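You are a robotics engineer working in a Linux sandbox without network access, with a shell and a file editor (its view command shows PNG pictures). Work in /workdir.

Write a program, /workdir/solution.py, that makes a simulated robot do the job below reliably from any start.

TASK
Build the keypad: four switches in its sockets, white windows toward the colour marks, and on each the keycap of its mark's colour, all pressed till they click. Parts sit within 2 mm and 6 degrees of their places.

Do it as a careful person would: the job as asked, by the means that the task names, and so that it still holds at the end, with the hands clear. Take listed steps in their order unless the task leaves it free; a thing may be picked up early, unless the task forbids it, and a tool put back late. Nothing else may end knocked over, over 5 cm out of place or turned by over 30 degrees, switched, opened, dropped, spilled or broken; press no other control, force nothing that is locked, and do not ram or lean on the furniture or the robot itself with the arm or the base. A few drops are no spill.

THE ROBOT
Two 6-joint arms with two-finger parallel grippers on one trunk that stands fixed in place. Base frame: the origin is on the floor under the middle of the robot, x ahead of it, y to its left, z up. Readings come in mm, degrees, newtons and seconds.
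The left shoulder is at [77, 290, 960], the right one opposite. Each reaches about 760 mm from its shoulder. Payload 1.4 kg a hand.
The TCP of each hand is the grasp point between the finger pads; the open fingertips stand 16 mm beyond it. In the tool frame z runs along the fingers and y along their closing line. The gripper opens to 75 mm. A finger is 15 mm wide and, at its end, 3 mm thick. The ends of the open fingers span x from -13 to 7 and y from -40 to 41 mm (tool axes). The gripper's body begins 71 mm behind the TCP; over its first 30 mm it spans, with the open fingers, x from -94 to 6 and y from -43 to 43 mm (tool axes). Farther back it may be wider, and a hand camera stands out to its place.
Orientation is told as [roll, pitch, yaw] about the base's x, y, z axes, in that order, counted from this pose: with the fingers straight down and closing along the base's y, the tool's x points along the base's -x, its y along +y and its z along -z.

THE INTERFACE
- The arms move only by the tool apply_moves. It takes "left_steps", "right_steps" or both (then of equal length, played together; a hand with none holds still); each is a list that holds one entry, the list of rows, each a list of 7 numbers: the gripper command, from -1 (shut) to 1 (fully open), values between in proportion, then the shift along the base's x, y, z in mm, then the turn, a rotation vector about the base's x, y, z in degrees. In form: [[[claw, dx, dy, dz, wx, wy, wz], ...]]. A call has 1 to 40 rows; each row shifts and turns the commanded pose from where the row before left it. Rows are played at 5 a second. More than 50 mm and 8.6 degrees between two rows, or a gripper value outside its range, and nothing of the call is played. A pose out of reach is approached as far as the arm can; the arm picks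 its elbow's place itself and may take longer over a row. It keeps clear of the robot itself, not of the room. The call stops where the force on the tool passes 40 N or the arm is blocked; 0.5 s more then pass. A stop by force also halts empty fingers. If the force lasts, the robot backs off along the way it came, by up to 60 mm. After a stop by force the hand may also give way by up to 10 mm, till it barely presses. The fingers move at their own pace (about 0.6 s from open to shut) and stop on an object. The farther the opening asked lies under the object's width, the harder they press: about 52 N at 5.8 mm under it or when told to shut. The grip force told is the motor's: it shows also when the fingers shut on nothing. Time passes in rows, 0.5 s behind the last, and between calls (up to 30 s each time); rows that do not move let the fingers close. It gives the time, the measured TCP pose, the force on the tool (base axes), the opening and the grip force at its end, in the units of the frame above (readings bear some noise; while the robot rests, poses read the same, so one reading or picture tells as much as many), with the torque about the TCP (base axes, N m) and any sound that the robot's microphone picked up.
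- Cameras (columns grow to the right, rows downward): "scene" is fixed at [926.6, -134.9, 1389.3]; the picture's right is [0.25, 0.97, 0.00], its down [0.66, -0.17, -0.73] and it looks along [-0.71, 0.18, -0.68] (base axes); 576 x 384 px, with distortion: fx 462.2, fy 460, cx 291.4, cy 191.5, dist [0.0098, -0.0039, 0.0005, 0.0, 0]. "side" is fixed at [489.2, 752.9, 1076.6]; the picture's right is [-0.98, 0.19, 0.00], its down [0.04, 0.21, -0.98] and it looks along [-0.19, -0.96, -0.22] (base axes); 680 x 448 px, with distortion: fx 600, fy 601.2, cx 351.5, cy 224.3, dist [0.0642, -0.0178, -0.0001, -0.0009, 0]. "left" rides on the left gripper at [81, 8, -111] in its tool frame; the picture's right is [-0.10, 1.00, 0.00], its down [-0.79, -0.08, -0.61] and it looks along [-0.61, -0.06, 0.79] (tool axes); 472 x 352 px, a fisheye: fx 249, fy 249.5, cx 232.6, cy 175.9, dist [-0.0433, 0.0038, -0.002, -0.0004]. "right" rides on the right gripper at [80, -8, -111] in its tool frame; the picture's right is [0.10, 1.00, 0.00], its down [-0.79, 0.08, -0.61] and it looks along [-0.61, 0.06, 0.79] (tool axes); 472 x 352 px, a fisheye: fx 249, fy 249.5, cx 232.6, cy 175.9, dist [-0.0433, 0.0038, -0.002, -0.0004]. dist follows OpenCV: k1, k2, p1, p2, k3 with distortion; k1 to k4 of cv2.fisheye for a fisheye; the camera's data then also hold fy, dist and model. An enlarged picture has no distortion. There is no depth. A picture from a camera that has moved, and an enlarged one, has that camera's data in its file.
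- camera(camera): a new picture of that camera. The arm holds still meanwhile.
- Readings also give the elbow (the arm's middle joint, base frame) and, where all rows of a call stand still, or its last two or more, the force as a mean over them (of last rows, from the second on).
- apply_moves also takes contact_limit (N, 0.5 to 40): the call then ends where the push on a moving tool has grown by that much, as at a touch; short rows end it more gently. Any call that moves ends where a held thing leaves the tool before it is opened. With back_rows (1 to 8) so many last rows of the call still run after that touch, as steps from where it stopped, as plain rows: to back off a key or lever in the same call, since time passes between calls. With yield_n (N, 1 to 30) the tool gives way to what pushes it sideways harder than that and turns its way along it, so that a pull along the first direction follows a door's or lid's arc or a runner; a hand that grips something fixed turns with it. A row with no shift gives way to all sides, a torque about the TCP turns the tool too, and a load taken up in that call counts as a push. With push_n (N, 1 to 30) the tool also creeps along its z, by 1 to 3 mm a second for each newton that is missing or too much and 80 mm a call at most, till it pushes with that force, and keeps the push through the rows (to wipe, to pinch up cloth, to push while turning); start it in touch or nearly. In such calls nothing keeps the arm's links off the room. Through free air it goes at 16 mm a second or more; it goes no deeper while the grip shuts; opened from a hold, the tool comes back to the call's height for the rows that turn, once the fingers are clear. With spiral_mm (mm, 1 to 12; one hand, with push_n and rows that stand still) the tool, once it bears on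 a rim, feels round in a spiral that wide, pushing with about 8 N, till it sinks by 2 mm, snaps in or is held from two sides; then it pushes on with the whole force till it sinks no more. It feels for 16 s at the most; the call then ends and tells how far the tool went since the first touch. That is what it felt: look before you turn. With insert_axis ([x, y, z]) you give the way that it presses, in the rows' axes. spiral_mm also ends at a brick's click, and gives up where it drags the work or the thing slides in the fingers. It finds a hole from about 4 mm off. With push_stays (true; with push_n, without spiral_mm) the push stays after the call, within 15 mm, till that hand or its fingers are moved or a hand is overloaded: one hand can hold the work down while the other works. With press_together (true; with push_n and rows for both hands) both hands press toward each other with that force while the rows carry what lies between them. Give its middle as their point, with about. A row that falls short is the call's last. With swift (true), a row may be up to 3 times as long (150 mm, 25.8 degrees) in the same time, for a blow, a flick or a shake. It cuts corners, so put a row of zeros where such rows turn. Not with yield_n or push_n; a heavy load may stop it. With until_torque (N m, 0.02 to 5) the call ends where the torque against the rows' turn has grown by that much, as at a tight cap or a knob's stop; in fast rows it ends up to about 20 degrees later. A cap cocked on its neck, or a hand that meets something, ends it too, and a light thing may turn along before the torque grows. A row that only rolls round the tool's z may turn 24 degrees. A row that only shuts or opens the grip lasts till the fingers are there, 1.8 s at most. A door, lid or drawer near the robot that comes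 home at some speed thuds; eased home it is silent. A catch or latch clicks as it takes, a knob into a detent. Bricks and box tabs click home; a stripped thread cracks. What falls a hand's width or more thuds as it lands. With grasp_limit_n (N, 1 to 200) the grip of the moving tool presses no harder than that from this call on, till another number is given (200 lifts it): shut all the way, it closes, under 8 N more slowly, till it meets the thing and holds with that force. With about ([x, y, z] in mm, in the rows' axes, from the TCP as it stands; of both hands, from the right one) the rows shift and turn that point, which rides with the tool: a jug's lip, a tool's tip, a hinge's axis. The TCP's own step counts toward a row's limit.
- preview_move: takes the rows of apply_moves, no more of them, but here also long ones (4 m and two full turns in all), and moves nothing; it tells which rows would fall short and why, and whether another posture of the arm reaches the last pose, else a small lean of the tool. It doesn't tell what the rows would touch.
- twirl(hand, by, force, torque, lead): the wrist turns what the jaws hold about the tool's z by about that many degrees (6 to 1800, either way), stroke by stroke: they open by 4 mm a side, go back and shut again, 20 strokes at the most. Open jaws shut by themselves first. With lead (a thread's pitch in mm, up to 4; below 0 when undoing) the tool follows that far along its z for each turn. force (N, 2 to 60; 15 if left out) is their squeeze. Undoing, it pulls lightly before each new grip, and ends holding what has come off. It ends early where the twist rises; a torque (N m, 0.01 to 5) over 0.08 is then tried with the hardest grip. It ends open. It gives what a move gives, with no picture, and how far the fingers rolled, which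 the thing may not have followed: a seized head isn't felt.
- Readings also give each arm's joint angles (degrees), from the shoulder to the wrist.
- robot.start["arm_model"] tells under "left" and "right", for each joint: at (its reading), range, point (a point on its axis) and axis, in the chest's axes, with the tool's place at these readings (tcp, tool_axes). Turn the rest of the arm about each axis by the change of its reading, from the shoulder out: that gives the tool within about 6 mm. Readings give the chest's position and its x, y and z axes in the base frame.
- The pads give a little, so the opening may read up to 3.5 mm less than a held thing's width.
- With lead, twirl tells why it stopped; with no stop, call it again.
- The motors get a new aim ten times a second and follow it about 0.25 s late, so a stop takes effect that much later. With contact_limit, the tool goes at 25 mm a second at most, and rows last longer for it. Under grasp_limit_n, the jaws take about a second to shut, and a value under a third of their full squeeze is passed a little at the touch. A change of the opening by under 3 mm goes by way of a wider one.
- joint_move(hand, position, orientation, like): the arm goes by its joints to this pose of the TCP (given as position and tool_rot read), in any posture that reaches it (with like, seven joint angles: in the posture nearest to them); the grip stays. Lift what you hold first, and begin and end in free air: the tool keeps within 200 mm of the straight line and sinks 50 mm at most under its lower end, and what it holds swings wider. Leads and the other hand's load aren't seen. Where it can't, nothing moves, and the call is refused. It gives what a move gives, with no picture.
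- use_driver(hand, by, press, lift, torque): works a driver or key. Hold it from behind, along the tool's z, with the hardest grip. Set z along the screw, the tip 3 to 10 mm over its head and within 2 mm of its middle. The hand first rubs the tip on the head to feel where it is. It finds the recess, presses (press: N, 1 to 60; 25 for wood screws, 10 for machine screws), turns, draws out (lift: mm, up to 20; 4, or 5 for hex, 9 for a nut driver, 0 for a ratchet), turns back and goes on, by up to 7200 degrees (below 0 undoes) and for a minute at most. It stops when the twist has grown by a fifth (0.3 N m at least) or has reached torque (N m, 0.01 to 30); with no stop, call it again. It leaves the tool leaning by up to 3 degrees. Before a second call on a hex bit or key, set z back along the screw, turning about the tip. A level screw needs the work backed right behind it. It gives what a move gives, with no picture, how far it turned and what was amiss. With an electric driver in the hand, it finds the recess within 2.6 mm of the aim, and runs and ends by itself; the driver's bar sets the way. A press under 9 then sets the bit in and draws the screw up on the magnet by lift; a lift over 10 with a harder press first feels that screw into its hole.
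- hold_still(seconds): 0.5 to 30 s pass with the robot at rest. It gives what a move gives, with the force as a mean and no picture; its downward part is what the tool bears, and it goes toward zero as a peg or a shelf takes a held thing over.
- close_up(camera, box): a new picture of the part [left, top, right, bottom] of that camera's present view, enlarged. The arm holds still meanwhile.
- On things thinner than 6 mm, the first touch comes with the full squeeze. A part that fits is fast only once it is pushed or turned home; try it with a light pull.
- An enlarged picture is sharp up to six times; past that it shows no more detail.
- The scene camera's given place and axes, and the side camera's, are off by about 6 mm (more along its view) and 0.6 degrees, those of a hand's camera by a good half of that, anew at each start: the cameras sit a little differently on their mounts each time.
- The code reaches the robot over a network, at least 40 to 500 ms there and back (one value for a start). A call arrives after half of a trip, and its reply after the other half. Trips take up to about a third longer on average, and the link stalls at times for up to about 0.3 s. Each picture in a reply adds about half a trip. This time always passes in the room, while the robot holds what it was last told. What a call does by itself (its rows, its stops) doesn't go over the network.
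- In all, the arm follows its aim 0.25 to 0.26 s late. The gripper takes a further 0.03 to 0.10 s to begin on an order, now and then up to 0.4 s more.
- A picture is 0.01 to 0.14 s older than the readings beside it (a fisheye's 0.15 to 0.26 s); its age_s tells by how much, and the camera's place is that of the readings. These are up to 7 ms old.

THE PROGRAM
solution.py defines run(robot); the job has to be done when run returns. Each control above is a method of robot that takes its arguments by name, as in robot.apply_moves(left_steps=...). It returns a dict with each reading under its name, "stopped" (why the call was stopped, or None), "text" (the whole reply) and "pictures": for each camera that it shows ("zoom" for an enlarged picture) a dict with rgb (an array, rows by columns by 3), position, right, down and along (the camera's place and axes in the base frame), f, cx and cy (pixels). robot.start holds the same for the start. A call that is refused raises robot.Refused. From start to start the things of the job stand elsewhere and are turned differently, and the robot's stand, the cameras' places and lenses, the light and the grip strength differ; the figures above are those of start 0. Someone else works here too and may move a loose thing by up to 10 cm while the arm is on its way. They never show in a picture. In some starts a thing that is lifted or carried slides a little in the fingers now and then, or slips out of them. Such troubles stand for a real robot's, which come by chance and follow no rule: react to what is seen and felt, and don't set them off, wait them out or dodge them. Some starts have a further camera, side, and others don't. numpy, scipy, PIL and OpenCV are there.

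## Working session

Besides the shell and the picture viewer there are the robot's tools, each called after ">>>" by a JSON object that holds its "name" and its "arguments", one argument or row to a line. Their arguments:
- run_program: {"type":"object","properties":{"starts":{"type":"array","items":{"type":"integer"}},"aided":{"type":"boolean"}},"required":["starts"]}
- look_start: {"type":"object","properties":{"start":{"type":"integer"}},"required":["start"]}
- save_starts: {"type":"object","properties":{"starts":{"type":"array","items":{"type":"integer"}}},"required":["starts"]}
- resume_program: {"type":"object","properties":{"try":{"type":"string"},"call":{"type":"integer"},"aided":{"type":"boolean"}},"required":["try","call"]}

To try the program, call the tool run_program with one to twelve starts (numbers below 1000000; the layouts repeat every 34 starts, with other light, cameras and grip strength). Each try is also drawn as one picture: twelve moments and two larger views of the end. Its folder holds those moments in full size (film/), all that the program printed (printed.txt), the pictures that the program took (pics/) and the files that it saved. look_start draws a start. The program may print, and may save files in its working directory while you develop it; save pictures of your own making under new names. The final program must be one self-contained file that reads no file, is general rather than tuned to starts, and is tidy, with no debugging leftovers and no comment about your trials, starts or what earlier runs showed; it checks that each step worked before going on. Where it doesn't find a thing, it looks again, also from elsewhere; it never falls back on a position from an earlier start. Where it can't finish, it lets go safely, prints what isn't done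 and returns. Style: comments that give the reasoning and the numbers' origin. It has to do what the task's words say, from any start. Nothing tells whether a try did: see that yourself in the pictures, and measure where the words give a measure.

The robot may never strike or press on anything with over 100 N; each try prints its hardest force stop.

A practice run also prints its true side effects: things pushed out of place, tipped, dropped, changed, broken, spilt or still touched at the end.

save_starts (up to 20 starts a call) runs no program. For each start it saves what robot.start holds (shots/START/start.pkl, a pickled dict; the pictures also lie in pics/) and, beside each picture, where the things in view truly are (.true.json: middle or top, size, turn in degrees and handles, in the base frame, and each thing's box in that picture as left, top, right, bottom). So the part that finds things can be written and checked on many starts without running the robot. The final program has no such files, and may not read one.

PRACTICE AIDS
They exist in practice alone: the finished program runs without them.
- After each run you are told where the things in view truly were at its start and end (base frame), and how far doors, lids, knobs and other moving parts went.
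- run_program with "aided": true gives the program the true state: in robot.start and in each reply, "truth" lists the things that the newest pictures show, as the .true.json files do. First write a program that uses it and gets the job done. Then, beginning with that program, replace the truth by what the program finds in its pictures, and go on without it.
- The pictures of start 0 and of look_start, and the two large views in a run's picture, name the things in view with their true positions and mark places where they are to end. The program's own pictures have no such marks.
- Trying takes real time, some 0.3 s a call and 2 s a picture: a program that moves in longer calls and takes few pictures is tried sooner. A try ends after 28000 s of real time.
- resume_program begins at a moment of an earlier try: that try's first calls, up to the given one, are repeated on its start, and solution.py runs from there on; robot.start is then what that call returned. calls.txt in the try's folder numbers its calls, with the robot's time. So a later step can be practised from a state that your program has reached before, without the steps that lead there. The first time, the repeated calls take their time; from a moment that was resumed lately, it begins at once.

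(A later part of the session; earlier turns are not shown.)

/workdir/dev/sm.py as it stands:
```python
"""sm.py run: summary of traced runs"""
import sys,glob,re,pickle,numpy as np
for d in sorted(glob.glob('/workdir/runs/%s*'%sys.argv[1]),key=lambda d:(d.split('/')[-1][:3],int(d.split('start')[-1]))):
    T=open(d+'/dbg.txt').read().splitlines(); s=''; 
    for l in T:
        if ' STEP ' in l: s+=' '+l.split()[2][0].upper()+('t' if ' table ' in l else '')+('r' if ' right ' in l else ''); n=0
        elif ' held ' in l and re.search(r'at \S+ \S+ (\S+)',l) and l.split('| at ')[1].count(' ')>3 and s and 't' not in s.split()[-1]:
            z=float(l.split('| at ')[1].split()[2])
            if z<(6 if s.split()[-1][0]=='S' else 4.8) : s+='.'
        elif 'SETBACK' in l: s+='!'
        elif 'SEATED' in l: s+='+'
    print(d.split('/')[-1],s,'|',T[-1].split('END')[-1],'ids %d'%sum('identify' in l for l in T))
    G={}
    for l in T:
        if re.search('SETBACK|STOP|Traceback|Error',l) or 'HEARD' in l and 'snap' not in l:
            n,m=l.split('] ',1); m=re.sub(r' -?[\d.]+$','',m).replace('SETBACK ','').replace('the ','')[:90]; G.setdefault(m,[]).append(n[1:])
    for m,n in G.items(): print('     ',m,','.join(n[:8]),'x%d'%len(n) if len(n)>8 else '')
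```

>>> {"name": "run_program", "arguments": {
  "starts": [35,37,39,40,43,47,48,50],
  "aided": true
}}

```text
start 35: the program ran to its end; ended at 739 s after 464 calls; force stops 0; side effects: none; picture: runs/024_start35/film.png
truly, at the start (base frame, mm): keypad case middle [316.0, 204.0, 759.0], turned -34.0 degrees; key switch middle [497.0, -15.0, 759.0], turned -30.0 degrees; key switch middle [354.0, 67.0, 759.0], turned -76.0 degrees; key switch middle [504.0, -55.0, 759.0], turned -47.0 degrees; key switch middle [557.0, 84.0, 759.0], turned 29.0 degrees; green keycap middle [596.0, 61.0, 755.0], turned 26.0 degrees; red keycap middle [464.0, 39.0, 755.0], turned -101.0 degrees; blue keycap middle [440.0, 206.0, 755.0], turned 118.0 degrees; yellow keycap middle [463.0, -34.0, 755.0], turned 68.0 degrees; red circuit board middle [484.0, 315.0, 753.0], turned -45.0 degrees; antistatic brush middle [546.0, 229.0, 758.0], turned -37.0 degrees; switch holder middle [501.0, 69.0, 754.0], turned -45.0 degrees; tweezer leg middle [240.0, 578.0, 755.0], turned to -0.0 degrees (shut 0.0, open 4.0); pair of tweezers middle [234.0, 589.0, 755.0], turned -89.0 degrees; test key middle [538.0, 504.0, 768.0], slid to -0.0 (shut 0.0, open 2.0)
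truly, at the end (base frame, mm): keypad case middle [316.0, 203.0, 759.0], turned -34.0 degrees; key switch middle [328.0, 204.0, 769.0], turned -34.0 degrees; key switch middle [344.0, 193.0, 769.0], turned -34.0 degrees; key switch middle [313.0, 215.0, 769.0], turned -34.0 degrees; key switch middle [297.0, 225.0, 769.0], turned -34.0 degrees; green keycap middle [297.0, 225.0, 779.0], turned 55.0 degrees; red keycap middle [313.0, 215.0, 779.0], turned 145.0 degrees; blue keycap middle [328.0, 204.0, 779.0], turned 54.0 degrees; yellow keycap middle [344.0, 193.0, 779.0], turned 55.0 degrees; red circuit board middle [484.0, 315.0, 753.0], turned -45.0 degrees; tweezer leg middle [240.0, 578.0, 755.0], turned to -0.0 degrees (shut 0.0, open 4.0); pair of tweezers middle [234.0, 589.0, 755.0], turned -89.0 degrees; antistatic brush middle [546.0, 229.0, 758.0], turned -37.0 degrees; test key middle [538.0, 504.0, 768.0], slid to -0.0 (shut 0.0, open 2.0); inner frame middle [273.0, 636.0, 757.0], turned -78.0 degrees; battery tester middle [539.0, 539.0, 759.0], turned -45.0 degrees
truly, parts that move: tweezer leg turns from 0 (shut) to 4 (open) degrees: -0 at the start, -0 to -0 on the way, -0 at the end; test key slides from 0 (shut) to 2 (open) mm: -0 at the start, -0 to -0 on the way, -0 at the end; heat key slides from 0 (shut) to 2 (open) mm: -0 at the start, -0 to -0 on the way, -0 at the end; top pedestal drawer slides from 0 (shut) to 455 (open) mm: 0 at the start, 0 to 0 on the way, 0 at the end
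All four switches and keycaps are home.

start 37: the program ran to its end; ended at 2702 s after 1063 calls; force stops 2, the hardest at 40 N; side effects: none; picture: runs/024_start37/film.png
truly, at the start (base frame, mm): keypad case middle [486.0, -98.0, 759.0], turned -60.0 degrees; key switch middle [406.0, -11.0, 759.0], turned -156.0 degrees; key switch middle [393.0, 54.0, 759.0], turned -83.0 degrees; key switch middle [530.0, 52.0, 759.0], turned 25.0 degrees; key switch middle [585.0, -9.0, 759.0], turned 110.0 degrees; green keycap middle [346.0, 44.0, 755.0], turned 79.0 degrees; red keycap middle [428.0, -39.0, 755.0], turned -49.0 degrees; blue keycap middle [353.0, 129.0, 755.0], turned 85.0 degrees; yellow keycap middle [444.0, 107.0, 755.0], turned -13.0 degrees; switch holder middle [501.0, -1.0, 754.0], turned -45.0 degrees; red circuit board middle [484.0, 244.0, 753.0], turned -45.0 degrees; antistatic brush middle [546.0, 159.0, 758.0], turned -37.0 degrees; parts tray middle [648.0, 76.0, 758.0], turned -45.0 degrees; heat key middle [687.0, 144.0, 770.0], slid to -0.0 (shut 0.0, open 2.0); screen warmer middle [680.0, 257.0, 761.0], turned -45.0 degrees; test key middle [538.0, 434.0, 768.0], slid to -0.0 (shut 0.0, open 2.0)
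truly, at the end (base frame, mm): keypad case middle [486.0, -98.0, 759.0], turned -60.0 degrees; key switch middle [359.0, 16.0, 759.0], turned -156.0 degrees; key switch middle [506.0, -119.0, 769.0], turned -60.0 degrees; key switch middle [478.0, -70.0, 769.0], turned -60.0 degrees; key switch middle [497.0, -103.0, 769.0], turned -60.0 degrees; green keycap middle [346.0, 44.0, 755.0], turned 79.0 degrees; red keycap middle [428.0, -39.0, 755.0], turned -49.0 degrees; blue keycap middle [353.0, 129.0, 755.0], turned 85.0 degrees; yellow keycap middle [444.0, 107.0, 755.0], turned -13.0 degrees; red circuit board middle [484.0, 244.0, 753.0], turned -45.0 degrees; tweezer leg middle [240.0, 507.0, 755.0], turned to -0.0 degrees (shut 0.0, open 4.0); pair of tweezers middle [234.0, 519.0, 755.0], turned -89.0 degrees; inner frame middle [273.0, 566.0, 757.0], turned -78.0 degrees; test key middle [538.0, 434.0, 768.0], slid to -0.0 (shut 0.0, open 2.0); battery tester middle [539.0, 468.0, 759.0], turned -45.0 degrees; swivel cap middle [233.0, 586.0, 758.0], turned to -0.0 degrees (shut 0.0, open 360.0)
truly, parts that move: heat key slides from 0 (shut) to 2 (open) mm: -0 at the start, -0 to -0 on the way, -0 at the end; test key slides from 0 (shut) to 2 (open) mm: -0 at the start, -0 to -0 on the way, -0 at the end; tweezer leg turns from 0 (shut) to 4 (open) degrees: -0 at the start, -0 to -0 on the way, -0 at the end; swivel cap turns from 0 (shut) to 360 (open) degrees: -0 at the start, -0 to -0 on the way, -0 at the end; top pedestal drawer slides from 0 (shut) to 455 (open) mm: 0 at the start, 0 to 0 on the way, 0 at the end
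Setback: the switch is not where it was
Setback: the right arm stopped: stopped in row 17 (right hand): the force on the tool passed its limit at 40 N (the readings are from after the stop); the commanded pose is now the measured one
Setback: the right arm stopped: stopped in row 2 (right hand): the force on the tool passed its limit at 40 N (the readings are from after the stop); the commanded pose is now the measured one
Setback: no part that is wanted lies within reach
Setback: no part that is wanted lies within reach
Setback: no part that is wanted lies within reach
Setback: no part that is wanted lies within reach
Setback: no part that is wanted lies within reach
Setback: no part that is wanted lies within reach
Setback: no part that is wanted lies within reach
Setback: no part that is wanted lies within reach
Setback: no part that is wanted lies within reach
Setback: no part that is wanted lies within reach
Setback: no part that is wanted lies within reach
Setback: no part that is wanted lies within reach
Setback: no part that is wanted lies within reach
Setback: no part that is wanted lies within reach
Setback: no part that is wanted lies within reach
Setback: no part that is wanted lies within reach
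Setback: no part that is wanted lies within reach
Setback: no part that is wanted lies within reach
Setback: no part that is wanted lies within reach
Setback: no part that is wanted lies within reach
Not seated: switch, yellow keycap, blue keycap, red keycap, green keycap

start 39: the program ran to its end; ended at 951 s after 488 calls; force stops 0; side effects: none; picture: runs/024_start39/film.png
truly, at the start (base frame, mm): keypad case middle [444.0, 6.0, 759.0], turned -104.0 degrees; key switch middle [483.0, 221.0, 759.0], turned 37.0 degrees; key switch middle [565.0, -19.0, 758.0], turned 100.0 degrees; key switch middle [372.0, 155.0, 759.0], turned -155.0 degrees; key switch middle [527.0, -87.0, 759.0], turned -153.0 degrees; green keycap middle [506.0, 82.0, 755.0], turned 157.0 degrees; red keycap middle [472.0, 137.0, 755.0], turned -168.0 degrees; blue keycap middle [397.0, 183.0, 755.0], turned 129.0 degrees; yellow keycap middle [601.0, 90.0, 755.0], turned 86.0 degrees; switch holder middle [582.0, 16.0, 754.0], turned -61.0 degrees; red circuit board middle [520.0, 279.0, 753.0], turned -45.0 degrees; antistatic brush middle [581.0, 194.0, 758.0], turned -37.0 degrees
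truly, at the end (base frame, mm): keypad case middle [445.0, 8.0, 759.0], turned -104.0 degrees; key switch middle [458.0, 34.0, 769.0], turned -104.0 degrees; key switch middle [449.0, -3.0, 769.0], turned -104.0 degrees; key switch middle [454.0, 16.0, 769.0], turned -104.0 degrees; key switch middle [444.0, -21.0, 769.0], turned -104.0 degrees; green keycap middle [458.0, 34.0, 779.0], turned 169.0 degrees; red keycap middle [454.0, 16.0, 779.0], turned 166.0 degrees; blue keycap middle [449.0, -3.0, 779.0], turned -13.0 degrees; yellow keycap middle [444.0, -21.0, 779.0], turned -14.0 degrees; pair of tweezers middle [269.0, 554.0, 755.0], turned -89.0 degrees; tweezer leg middle [275.0, 542.0, 755.0], turned to -0.0 degrees (shut 0.0, open 4.0); red circuit board middle [520.0, 279.0, 753.0], turned -45.0 degrees; inner frame middle [308.0, 601.0, 757.0], turned -78.0 degrees; swivel cap middle [269.0, 621.0, 758.0], turned to -0.0 degrees (shut 0.0, open 360.0); test key middle [573.0, 469.0, 768.0], slid to -0.0 (shut 0.0, open 2.0); antistatic brush middle [581.0, 194.0, 758.0], turned -37.0 degrees
truly, parts that move: heat key slides from 0 (shut) to 2 (open) mm: -0 at the start, -0 to -0 on the way, -0 at the end; test key slides from 0 (shut) to 2 (open) mm: -0 at the start, -0 to -0 on the way, -0 at the end; top pedestal drawer slides from 0 (shut) to 455 (open) mm: 0 at the start, 0 to 0 on the way, 0 at the end; tweezer leg turns from 0 (shut) to 4 (open) degrees: -0 at the start, -0 to -0 on the way, -0 at the end; swivel cap turns from 0 (shut) to 360 (open) degrees: -0 at the start, -0 to -0 on the way, -0 at the end
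All four switches and keycaps are home.

start 40: the program ran to its end; ended at 814 s after 509 calls; force stops 0; side effects: none; picture: runs/024_start40/film.png
truly, at the start (base frame, mm): keypad case middle [508.0, -58.0, 759.0], turned -127.0 degrees; key switch middle [487.0, 199.0, 759.0], turned -45.0 degrees; key switch middle [393.0, 48.0, 759.0], turned 133.0 degrees; key switch middle [430.0, -12.0, 759.0], turned -82.0 degrees; key switch middle [467.0, 13.0, 759.0], turned 49.0 degrees; green keycap middle [340.0, 111.0, 755.0], turned -119.0 degrees; red keycap middle [438.0, 59.0, 755.0], turned 91.0 degrees; blue keycap middle [516.0, 115.0, 755.0], turned 3.0 degrees; yellow keycap middle [384.0, 132.0, 755.0], turned 101.0 degrees; switch holder middle [501.0, 69.0, 754.0], turned -45.0 degrees; red circuit board middle [484.0, 315.0, 753.0], turned -45.0 degrees; antistatic brush middle [546.0, 229.0, 758.0], turned -37.0 degrees; parts tray middle [648.0, 146.0, 758.0], turned -45.0 degrees
truly, at the end (base frame, mm): keypad case middle [509.0, -58.0, 759.0], turned -127.0 degrees; key switch middle [520.0, -54.0, 769.0], turned -127.0 degrees; key switch middle [508.0, -69.0, 769.0], turned -127.0 degrees; key switch middle [497.0, -85.0, 769.0], turned -127.0 degrees; key switch middle [531.0, -39.0, 769.0], turned -127.0 degrees; green keycap middle [531.0, -39.0, 779.0], turned -126.0 degrees; red keycap middle [520.0, -54.0, 779.0], turned 143.0 degrees; blue keycap middle [508.0, -69.0, 779.0], turned -37.0 degrees; yellow keycap middle [497.0, -85.0, 779.0], turned 143.0 degrees; red circuit board middle [484.0, 315.0, 753.0], turned -45.0 degrees; tweezer leg middle [240.0, 578.0, 755.0], turned to -0.0 degrees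 (shut 0.0, open 4.0); pair of tweezers middle [234.0, 589.0, 755.0], turned -89.0 degrees; antistatic brush middle [546.0, 229.0, 758.0], turned -37.0 degrees; test key middle [538.0, 504.0, 768.0], slid to -0.0 (shut 0.0, open 2.0); inner frame middle [273.0, 636.0, 757.0], turned -78.0 degrees; battery tester middle [539.0, 539.0, 759.0], turned -45.0 degrees
truly, parts that move: heat key slides from 0 (shut) to 2 (open) mm: -0 at the start, -0 to -0 on the way, -0 at the end; test key slides from 0 (shut) to 2 (open) mm: -0 at the start, -0 to -0 on the way, -0 at the end; tweezer leg turns from 0 (shut) to 4 (open) degrees: -0 at the start, -0 to -0 on the way, -0 at the end; top pedestal drawer slides from 0 (shut) to 455 (open) mm: 0 at the start, 0 to 0 on the way, 0 at the end
All four switches and keycaps are home.

start 43: the program ran to its end; ended at 700 s after 456 calls; force stops 0; side effects: none; picture: runs/024_start43/film.png
truly, at the start (base frame, mm): keypad case middle [516.0, 49.0, 759.0], turned -80.0 degrees; key switch middle [342.0, -21.0, 759.0], turned -36.0 degrees; key switch middle [394.0, -129.0, 759.0], turned 85.0 degrees; key switch middle [392.0, -72.0, 759.0], turned -38.0 degrees; key switch middle [395.0, -21.0, 759.0], turned -58.0 degrees; green keycap middle [349.0, -63.0, 755.0], turned 3.0 degrees; red keycap middle [347.0, 104.0, 755.0], turned 94.0 degrees; blue keycap middle [538.0, -72.0, 755.0], turned -117.0 degrees; yellow keycap middle [359.0, 61.0, 755.0], turned 27.0 degrees; switch holder middle [453.0, -55.0, 754.0], turned -90.0 degrees; parts tray middle [612.0, -105.0, 758.0], turned -90.0 degrees; antistatic brush middle [598.0, 26.0, 758.0], turned -82.0 degrees; red circuit board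 middle [615.0, 130.0, 753.0], turned -90.0 degrees; heat key middle [687.0, -84.0, 770.0], slid to -0.0 (shut 0.0, open 2.0)
truly, at the end (base frame, mm): keypad case middle [518.0, 49.0, 759.0], turned -80.0 degrees; key switch middle [526.0, 41.0, 769.0], turned -80.0 degrees; key switch middle [530.0, 22.0, 769.0], turned -79.0 degrees; key switch middle [523.0, 60.0, 769.0], turned -80.0 degrees; key switch middle [520.0, 79.0, 769.0], turned -80.0 degrees; green keycap middle [520.0, 79.0, 779.0], turned 10.0 degrees; red keycap middle [523.0, 60.0, 779.0], turned 99.0 degrees; blue keycap middle [526.0, 41.0, 779.0], turned -169.0 degrees; yellow keycap middle [530.0, 22.0, 779.0], turned 10.0 degrees; switch holder middle [453.0, -55.0, 754.0], turned -90.0 degrees; pair of tweezers middle [632.0, 501.0, 755.0], turned -134.0 degrees; red circuit board middle [615.0, 130.0, 753.0], turned -90.0 degrees; tweezer leg middle [628.0, 489.0, 755.0], turned to -0.0 degrees (shut 0.0, open 4.0); parts tray middle [612.0, -105.0, 758.0], turned -90.0 degrees
truly, parts that move: heat key slides from 0 (shut) to 2 (open) mm: -0 at the start, -0 to -0 on the way, -0 at the end; tweezer leg turns from 0 (shut) to 4 (open) degrees: -0 at the start, -0 to -0 on the way, -0 at the end; top pedestal drawer slides from 0 (shut) to 455 (open) mm: 0 at the start, 0 to 0 on the way, 0 at the end
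All four switches and keycaps are home.

start 47: the program ran to its end; ended at 937 s after 488 calls; force stops 0; side effects: none; picture: runs/024_start47/film.png
truly, at the start (base frame, mm): keypad case middle [486.0, 51.0, 759.0], turned -43.0 degrees; key switch middle [578.0, 7.0, 759.0], turned 103.0 degrees; key switch middle [378.0, 144.0, 759.0], turned -175.0 degrees; key switch middle [581.0, 206.0, 759.0], turned -60.0 degrees; key switch middle [544.0, -21.0, 759.0], turned 146.0 degrees; green keycap middle [486.0, 215.0, 755.0], turned -150.0 degrees; red keycap middle [432.0, 118.0, 755.0], turned -108.0 degrees; blue keycap middle [431.0, 25.0, 755.0], turned -42.0 degrees; yellow keycap middle [442.0, 181.0, 755.0], turned 21.0 degrees; red circuit board middle [520.0, 350.0, 753.0], turned -45.0 degrees; switch holder middle [536.0, 105.0, 754.0], turned -45.0 degrees; antistatic brush middle [581.0, 264.0, 758.0], turned -37.0 degrees; parts tray middle [684.0, 182.0, 758.0], turned -45.0 degrees; heat key middle [722.0, 250.0, 770.0], slid to -0.0 (shut 0.0, open 2.0); pair of tweezers middle [269.0, 625.0, 755.0], turned -89.0 degrees; tweezer leg middle [275.0, 613.0, 755.0], turned to -0.0 degrees (shut 0.0, open 4.0)
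truly, at the end (base frame, mm): keypad case middle [486.0, 51.0, 759.0], turned -43.0 degrees; key switch middle [498.0, 49.0, 769.0], turned -42.0 degrees; key switch middle [470.0, 75.0, 769.0], turned -43.0 degrees; key switch middle [512.0, 36.0, 769.0], turned -43.0 degrees; key switch middle [484.0, 62.0, 769.0], turned -43.0 degrees; green keycap middle [470.0, 75.0, 779.0], turned 137.0 degrees; red keycap middle [484.0, 62.0, 779.0], turned -43.0 degrees; blue keycap middle [498.0, 49.0, 779.0], turned 47.0 degrees; yellow keycap middle [512.0, 36.0, 779.0], turned 47.0 degrees; red circuit board middle [520.0, 350.0, 753.0], turned -45.0 degrees; antistatic brush middle [581.0, 264.0, 758.0], turned -37.0 degrees; pair of tweezers middle [269.0, 625.0, 755.0], turned -89.0 degrees; tweezer leg middle [275.0, 613.0, 755.0], turned to -0.0 degrees (shut 0.0, open 4.0); switch holder middle [536.0, 105.0, 754.0], turned -45.0 degrees; test key middle [573.0, 540.0, 768.0], slid to -0.0 (shut 0.0, open 2.0); inner frame middle [308.0, 672.0, 757.0], turned -78.0 degrees
truly, parts that move: heat key slides from 0 (shut) to 2 (open) mm: -0 at the start, -0 to -0 on the way, -0 at the end; tweezer leg turns from 0 (shut) to 4 (open) degrees: -0 at the start, -0 to -0 on the way, -0 at the end; test key slides from 0 (shut) to 2 (open) mm: -0 at the start, -0 to -0 on the way, -0 at the end; top pedestal drawer slides from 0 (shut) to 455 (open) mm: 0 at the start, 0 to 0 on the way, 0 at the end
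All four switches and keycaps are home.

start 48: the program ran to its end; ended at 1072 s after 529 calls; force stops 0; side effects: none; picture: runs/024_start48/film.png
truly, at the start (base frame, mm): keypad case middle [449.0, 159.0, 759.0], turned 10.0 degrees; key switch middle [396.0, -78.0, 759.0], turned 132.0 degrees; key switch middle [393.0, -19.0, 759.0], turned 46.0 degrees; key switch middle [341.0, -5.0, 759.0], turned 69.0 degrees; key switch middle [508.0, -76.0, 759.0], turned 162.0 degrees; green keycap middle [373.0, -143.0, 755.0], turned 146.0 degrees; red keycap middle [546.0, 25.0, 755.0], turned 115.0 degrees; blue keycap middle [500.0, -10.0, 755.0], turned -113.0 degrees; yellow keycap middle [493.0, -153.0, 755.0], turned -9.0 degrees; switch holder middle [453.0, -55.0, 754.0], turned -90.0 degrees; red circuit board middle [615.0, 130.0, 753.0], turned -90.0 degrees; antistatic brush middle [598.0, 26.0, 758.0], turned -82.0 degrees; parts tray middle [612.0, -105.0, 758.0], turned -90.0 degrees
truly, at the end (base frame, mm): keypad case middle [449.0, 159.0, 759.0], turned 9.0 degrees; key switch middle [438.0, 164.0, 769.0], turned 9.0 degrees; key switch middle [476.0, 170.0, 769.0], turned 9.0 degrees; key switch middle [457.0, 167.0, 769.0], turned 10.0 degrees; key switch middle [419.0, 162.0, 769.0], turned 9.0 degrees; green keycap middle [419.0, 162.0, 779.0], turned -169.0 degrees; red keycap middle [438.0, 164.0, 779.0], turned -171.0 degrees; blue keycap middle [457.0, 167.0, 779.0], turned -80.0 degrees; yellow keycap middle [476.0, 170.0, 779.0], turned -80.0 degrees; switch holder middle [453.0, -55.0, 754.0], turned -90.0 degrees; pair of tweezers middle [632.0, 501.0, 755.0], turned -134.0 degrees; red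 circuit board middle [615.0, 130.0, 753.0], turned -90.0 degrees; tweezer leg middle [628.0, 488.0, 755.0], turned to -0.0 degrees (shut 0.0, open 4.0)
truly, parts that move: heat key slides from 0 (shut) to 2 (open) mm: -0 at the start, -0 to -0 on the way, -0 at the end; top pedestal drawer slides from 0 (shut) to 455 (open) mm: 0 at the start, 0 to 0 on the way, 0 at the end; tweezer leg turns from 0 (shut) to 4 (open) degrees: -0 at the start, -0 to -0 on the way, -0 at the end
Setback: the switch lies otherwise than it did
Setback: the green keycap is not where it was
All four switches and keycaps are home.

start 50: the program ran to its end; ended at 1001 s after 493 calls; force stops 0; side effects: none; picture: runs/024_start50/film.png
truly, at the start (base frame, mm): keypad case middle [479.0, -40.0, 759.0], turned 163.0 degrees; key switch middle [600.0, 31.0, 759.0], turned 142.0 degrees; key switch middle [392.0, 68.0, 759.0], turned -173.0 degrees; key switch middle [446.0, 52.0, 759.0], turned -169.0 degrees; key switch middle [600.0, -104.0, 759.0], turned 78.0 degrees; green keycap middle [586.0, 99.0, 755.0], turned -75.0 degrees; red keycap middle [450.0, 168.0, 755.0], turned -14.0 degrees; blue keycap middle [490.0, 119.0, 755.0], turned -163.0 degrees; yellow keycap middle [555.0, 155.0, 755.0], turned -16.0 degrees; red circuit board middle [555.0, 244.0, 753.0], turned -45.0 degrees; switch holder middle [571.0, -1.0, 754.0], turned -45.0 degrees; antistatic brush middle [616.0, 159.0, 758.0], turned -37.0 degrees; pair of tweezers middle [304.0, 519.0, 755.0], turned -89.0 degrees; tweezer leg middle [311.0, 507.0, 755.0], turned to -0.0 degrees (shut 0.0, open 4.0)
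truly, at the end (base frame, mm): keypad case middle [480.0, -40.0, 759.0], turned 163.0 degrees; key switch middle [487.0, -50.0, 769.0], turned 163.0 degrees; key switch middle [451.0, -38.0, 769.0], turned 163.0 degrees; key switch middle [469.0, -44.0, 769.0], turned 163.0 degrees; key switch middle [506.0, -55.0, 769.0], turned 163.0 degrees; green keycap middle [506.0, -55.0, 779.0], turned -108.0 degrees; red keycap middle [487.0, -50.0, 779.0], turned -107.0 degrees; blue keycap middle [469.0, -44.0, 779.0], turned -108.0 degrees; yellow keycap middle [451.0, -38.0, 779.0], turned -17.0 degrees; pair of tweezers middle [304.0, 519.0, 755.0], turned -89.0 degrees; tweezer leg middle [311.0, 507.0, 755.0], turned to -0.0 degrees (shut 0.0, open 4.0); inner frame middle [343.0, 566.0, 757.0], turned -78.0 degrees; swivel cap middle [304.0, 586.0, 758.0], turned to -0.0 degrees (shut 0.0, open 360.0); red circuit board middle [555.0, 244.0, 753.0], turned -45.0 degrees; red screwdriver middle [320.0, 643.0, 757.0], turned -106.0 degrees; flex contact pad middle [263.0, 650.0, 783.0], turned to 1.5 degrees (shut 0.0, open 50.0)
truly, parts that move: tweezer leg turns from 0 (shut) to 4 (open) degrees: -0 at the start, -0 to -0 on the way, -0 at the end; test key slides from 0 (shut) to 2 (open) mm: -0 at the start, -0 to -0 on the way, -0 at the end; heat key slides from 0 (shut) to 2 (open) mm: -0 at the start, -0 to -0 on the way, -0 at the end; swivel cap turns from 0 (shut) to 360 (open) degrees: -0 at the start, -0 to -0 on the way, -0 at the end; top pedestal drawer slides from 0 (shut) to 455 (open) mm: 0 at the start, 0 to 0 on the way, 0 at the end; flex contact pad turns from 0 (shut) to 50 (open) degrees: 1.5 at the start, 1.5 to 1.5 on the way, 1.5 at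 the end
Setback: the blue keycap is not where it was
All four switches and keycaps are home.
```

```bash
cd /workdir/dev; python3 sm.py 024; grep -E "pop" ../runs/024_*/dbg.txt | cut -c9-80; grep -E "STEP|SETBACK|EXAMINE|STOP" ../runs/024_start37/dbg.txt | head -30 | cut -c1-150
```

```text
024_start35  S+ S.+ Str S.+ St S+ B+ R.+ Y.+ Gt G.+ |  [] cpu 85 real 609 ids 22
      HEARD pop 98,250 
024_start37 ! Sr! Sr.+ S.+ Str Sr!! Sr.+!!!!!!!!!!!!!!!!!!!! |  ['switch', 'yellow keycap', 'blue keycap', 'red keycap', 'green keycap'] cpu 1476 real 3040 ids 502
      case is not where it was 21 
      switch is not where it was 74 
      STOP stopped in row 17 (right hand): force on tool passed its limit at 40 N (readings are  221 
      right arm stopped: stopped in row 17 (right hand): force on tool passed its limit at 40 N  221 
      STOP stopped in row 2 (right hand): force on tool passed its limit at 40 N (readings are f 222 
      right arm stopped: stopped in row 2 (right hand): force on tool passed its limit at 40 N ( 222 
      no part that is wanted lies within reach 269,309,349,391,431,472,514,562 x20
024_start39  S.+ S.+ Sr.+ St St Sr.+ R.+ G....+ B.+ Y.+ |  [] cpu 93 real 749 ids 21
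024_start40  Sr.+ Sr.+ St Sr.+ St Sr.+ Rr.+ Yr.+ Gr.+ Bt Br.+ |  [] cpu 76 real 630 ids 17
024_start43  S..+ S...+ S.+ Str S.+ R.+ Y.+ G..+ B.+ |  [] cpu 56 real 527 ids 12
024_start47  S.+ St S.+ St S.+ Str S.+ G.+ R.+ Y.+ B.+ |  [] cpu 57 real 651 ids 11
024_start48  S.+ S.+ St! Str S.+ Str S..+ B.+ R.+ Ytr Y.+ Gt! G.+ |  [] cpu 107 real 806 ids 28
      switch lies otherwise than it did 157 
      green keycap is not where it was 417 
024_start50  Sr.+ Sr.+ S..+ Str Sr.+ Y.+ B! R.+ G.+ B.+ |  [] cpu 128 real 797 ids 32
      blue keycap is not where it was 310 
024_start35/dbg.txt:[98] HEARD pop
024_start35/dbg.txt:[250] HEARD pop
[21] SETBACK the case is not where it was 0.51
[68] STEP switch (397 -7 757.7 h26 t1) right pitch 1>0 key0 (496 -118 769.8 h121 t0) cost 0.0 t76
[74] SETBACK the switch is not where it was 0.01
[107] EXAMINE switch (347 14 760.9 h-154 t177) (347 15 759.9 h24 t23)
[107] STEP switch (383 55 755.6 h98 t0) right pitch 5>5 key0 (496 -118 769.8 h121 t0) cost 0.2 t177
[145] STEP switch (521 57 758.3 h-154 t1) left pitch 26>25 key3 (465 -70 769.7 h121 t1) cost 2.5 t243
[180] STEP switch (575 -3 758.8 h-69 t1) right pitch 36>35 table (460 -20 759.9 h-60 t0) cost 8.8 t310
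[206] STEP switch (464 -17 759.1 h-60 t1) right pitch 10>10 key1 (485 -102 770.6 h121 t0) cost 1.7 t417
[221] STOP stopped in row 17 (right hand): the force on the tool passed its limit at 40 N (the readings are from after the stop); the commanded pose i
[221] SETBACK the right arm stopped: stopped in row 17 (right hand): the force on the tool passed its limit at 40 N (the readings are from after the s
[222] STOP stopped in row 2 (right hand): the force on the tool passed its limit at 40 N (the readings are from after the stop); the commanded pose is
[222] SETBACK the right arm stopped: stopped in row 2 (right hand): the force on the tool passed its limit at 40 N (the readings are from after the st
[236] STEP switch (460 -21 761.4 h90 t1) right pitch 10>10 key1 (485 -102 770.6 h121 t0) cost 0.4 t467
[269] SETBACK no part that is wanted lies within reach 0.87
[309] SETBACK no part that is wanted lies within reach 0.54
[349] SETBACK no part that is wanted lies within reach 0.55
[391] SETBACK no part that is wanted lies within reach 0.54
[431] SETBACK no part that is wanted lies within reach 0.41
[472] SETBACK no part that is wanted lies within reach 0.94
[514] SETBACK no part that is wanted lies within reach 0.40
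[558] EXAMINE switch (563 129 758.5 h-127 t99) False
[562] EXAMINE switch (345 14 761.0 h-154 t177) (346 14 759.7 h24 t23)
[562] SETBACK no part that is wanted lies within reach 0.63
[607] EXAMINE switch (344 14 760.7 h-154 t177) (346 15 759.4 h24 t23)
[607] SETBACK no part that is wanted lies within reach 0.68
[647] SETBACK no part that is wanted lies within reach 0.91
[690] EXAMINE switch (344 14 761.9 h-154 t176) (346 14 760.0 h24 t23)
[690] SETBACK no part that is wanted lies within reach 0.48
[730] SETBACK no part that is wanted lies within reach 0.56
[775] EXAMINE switch (346 13 761.7 h-154 t175) (346 14 759.6 h24 t23)
```

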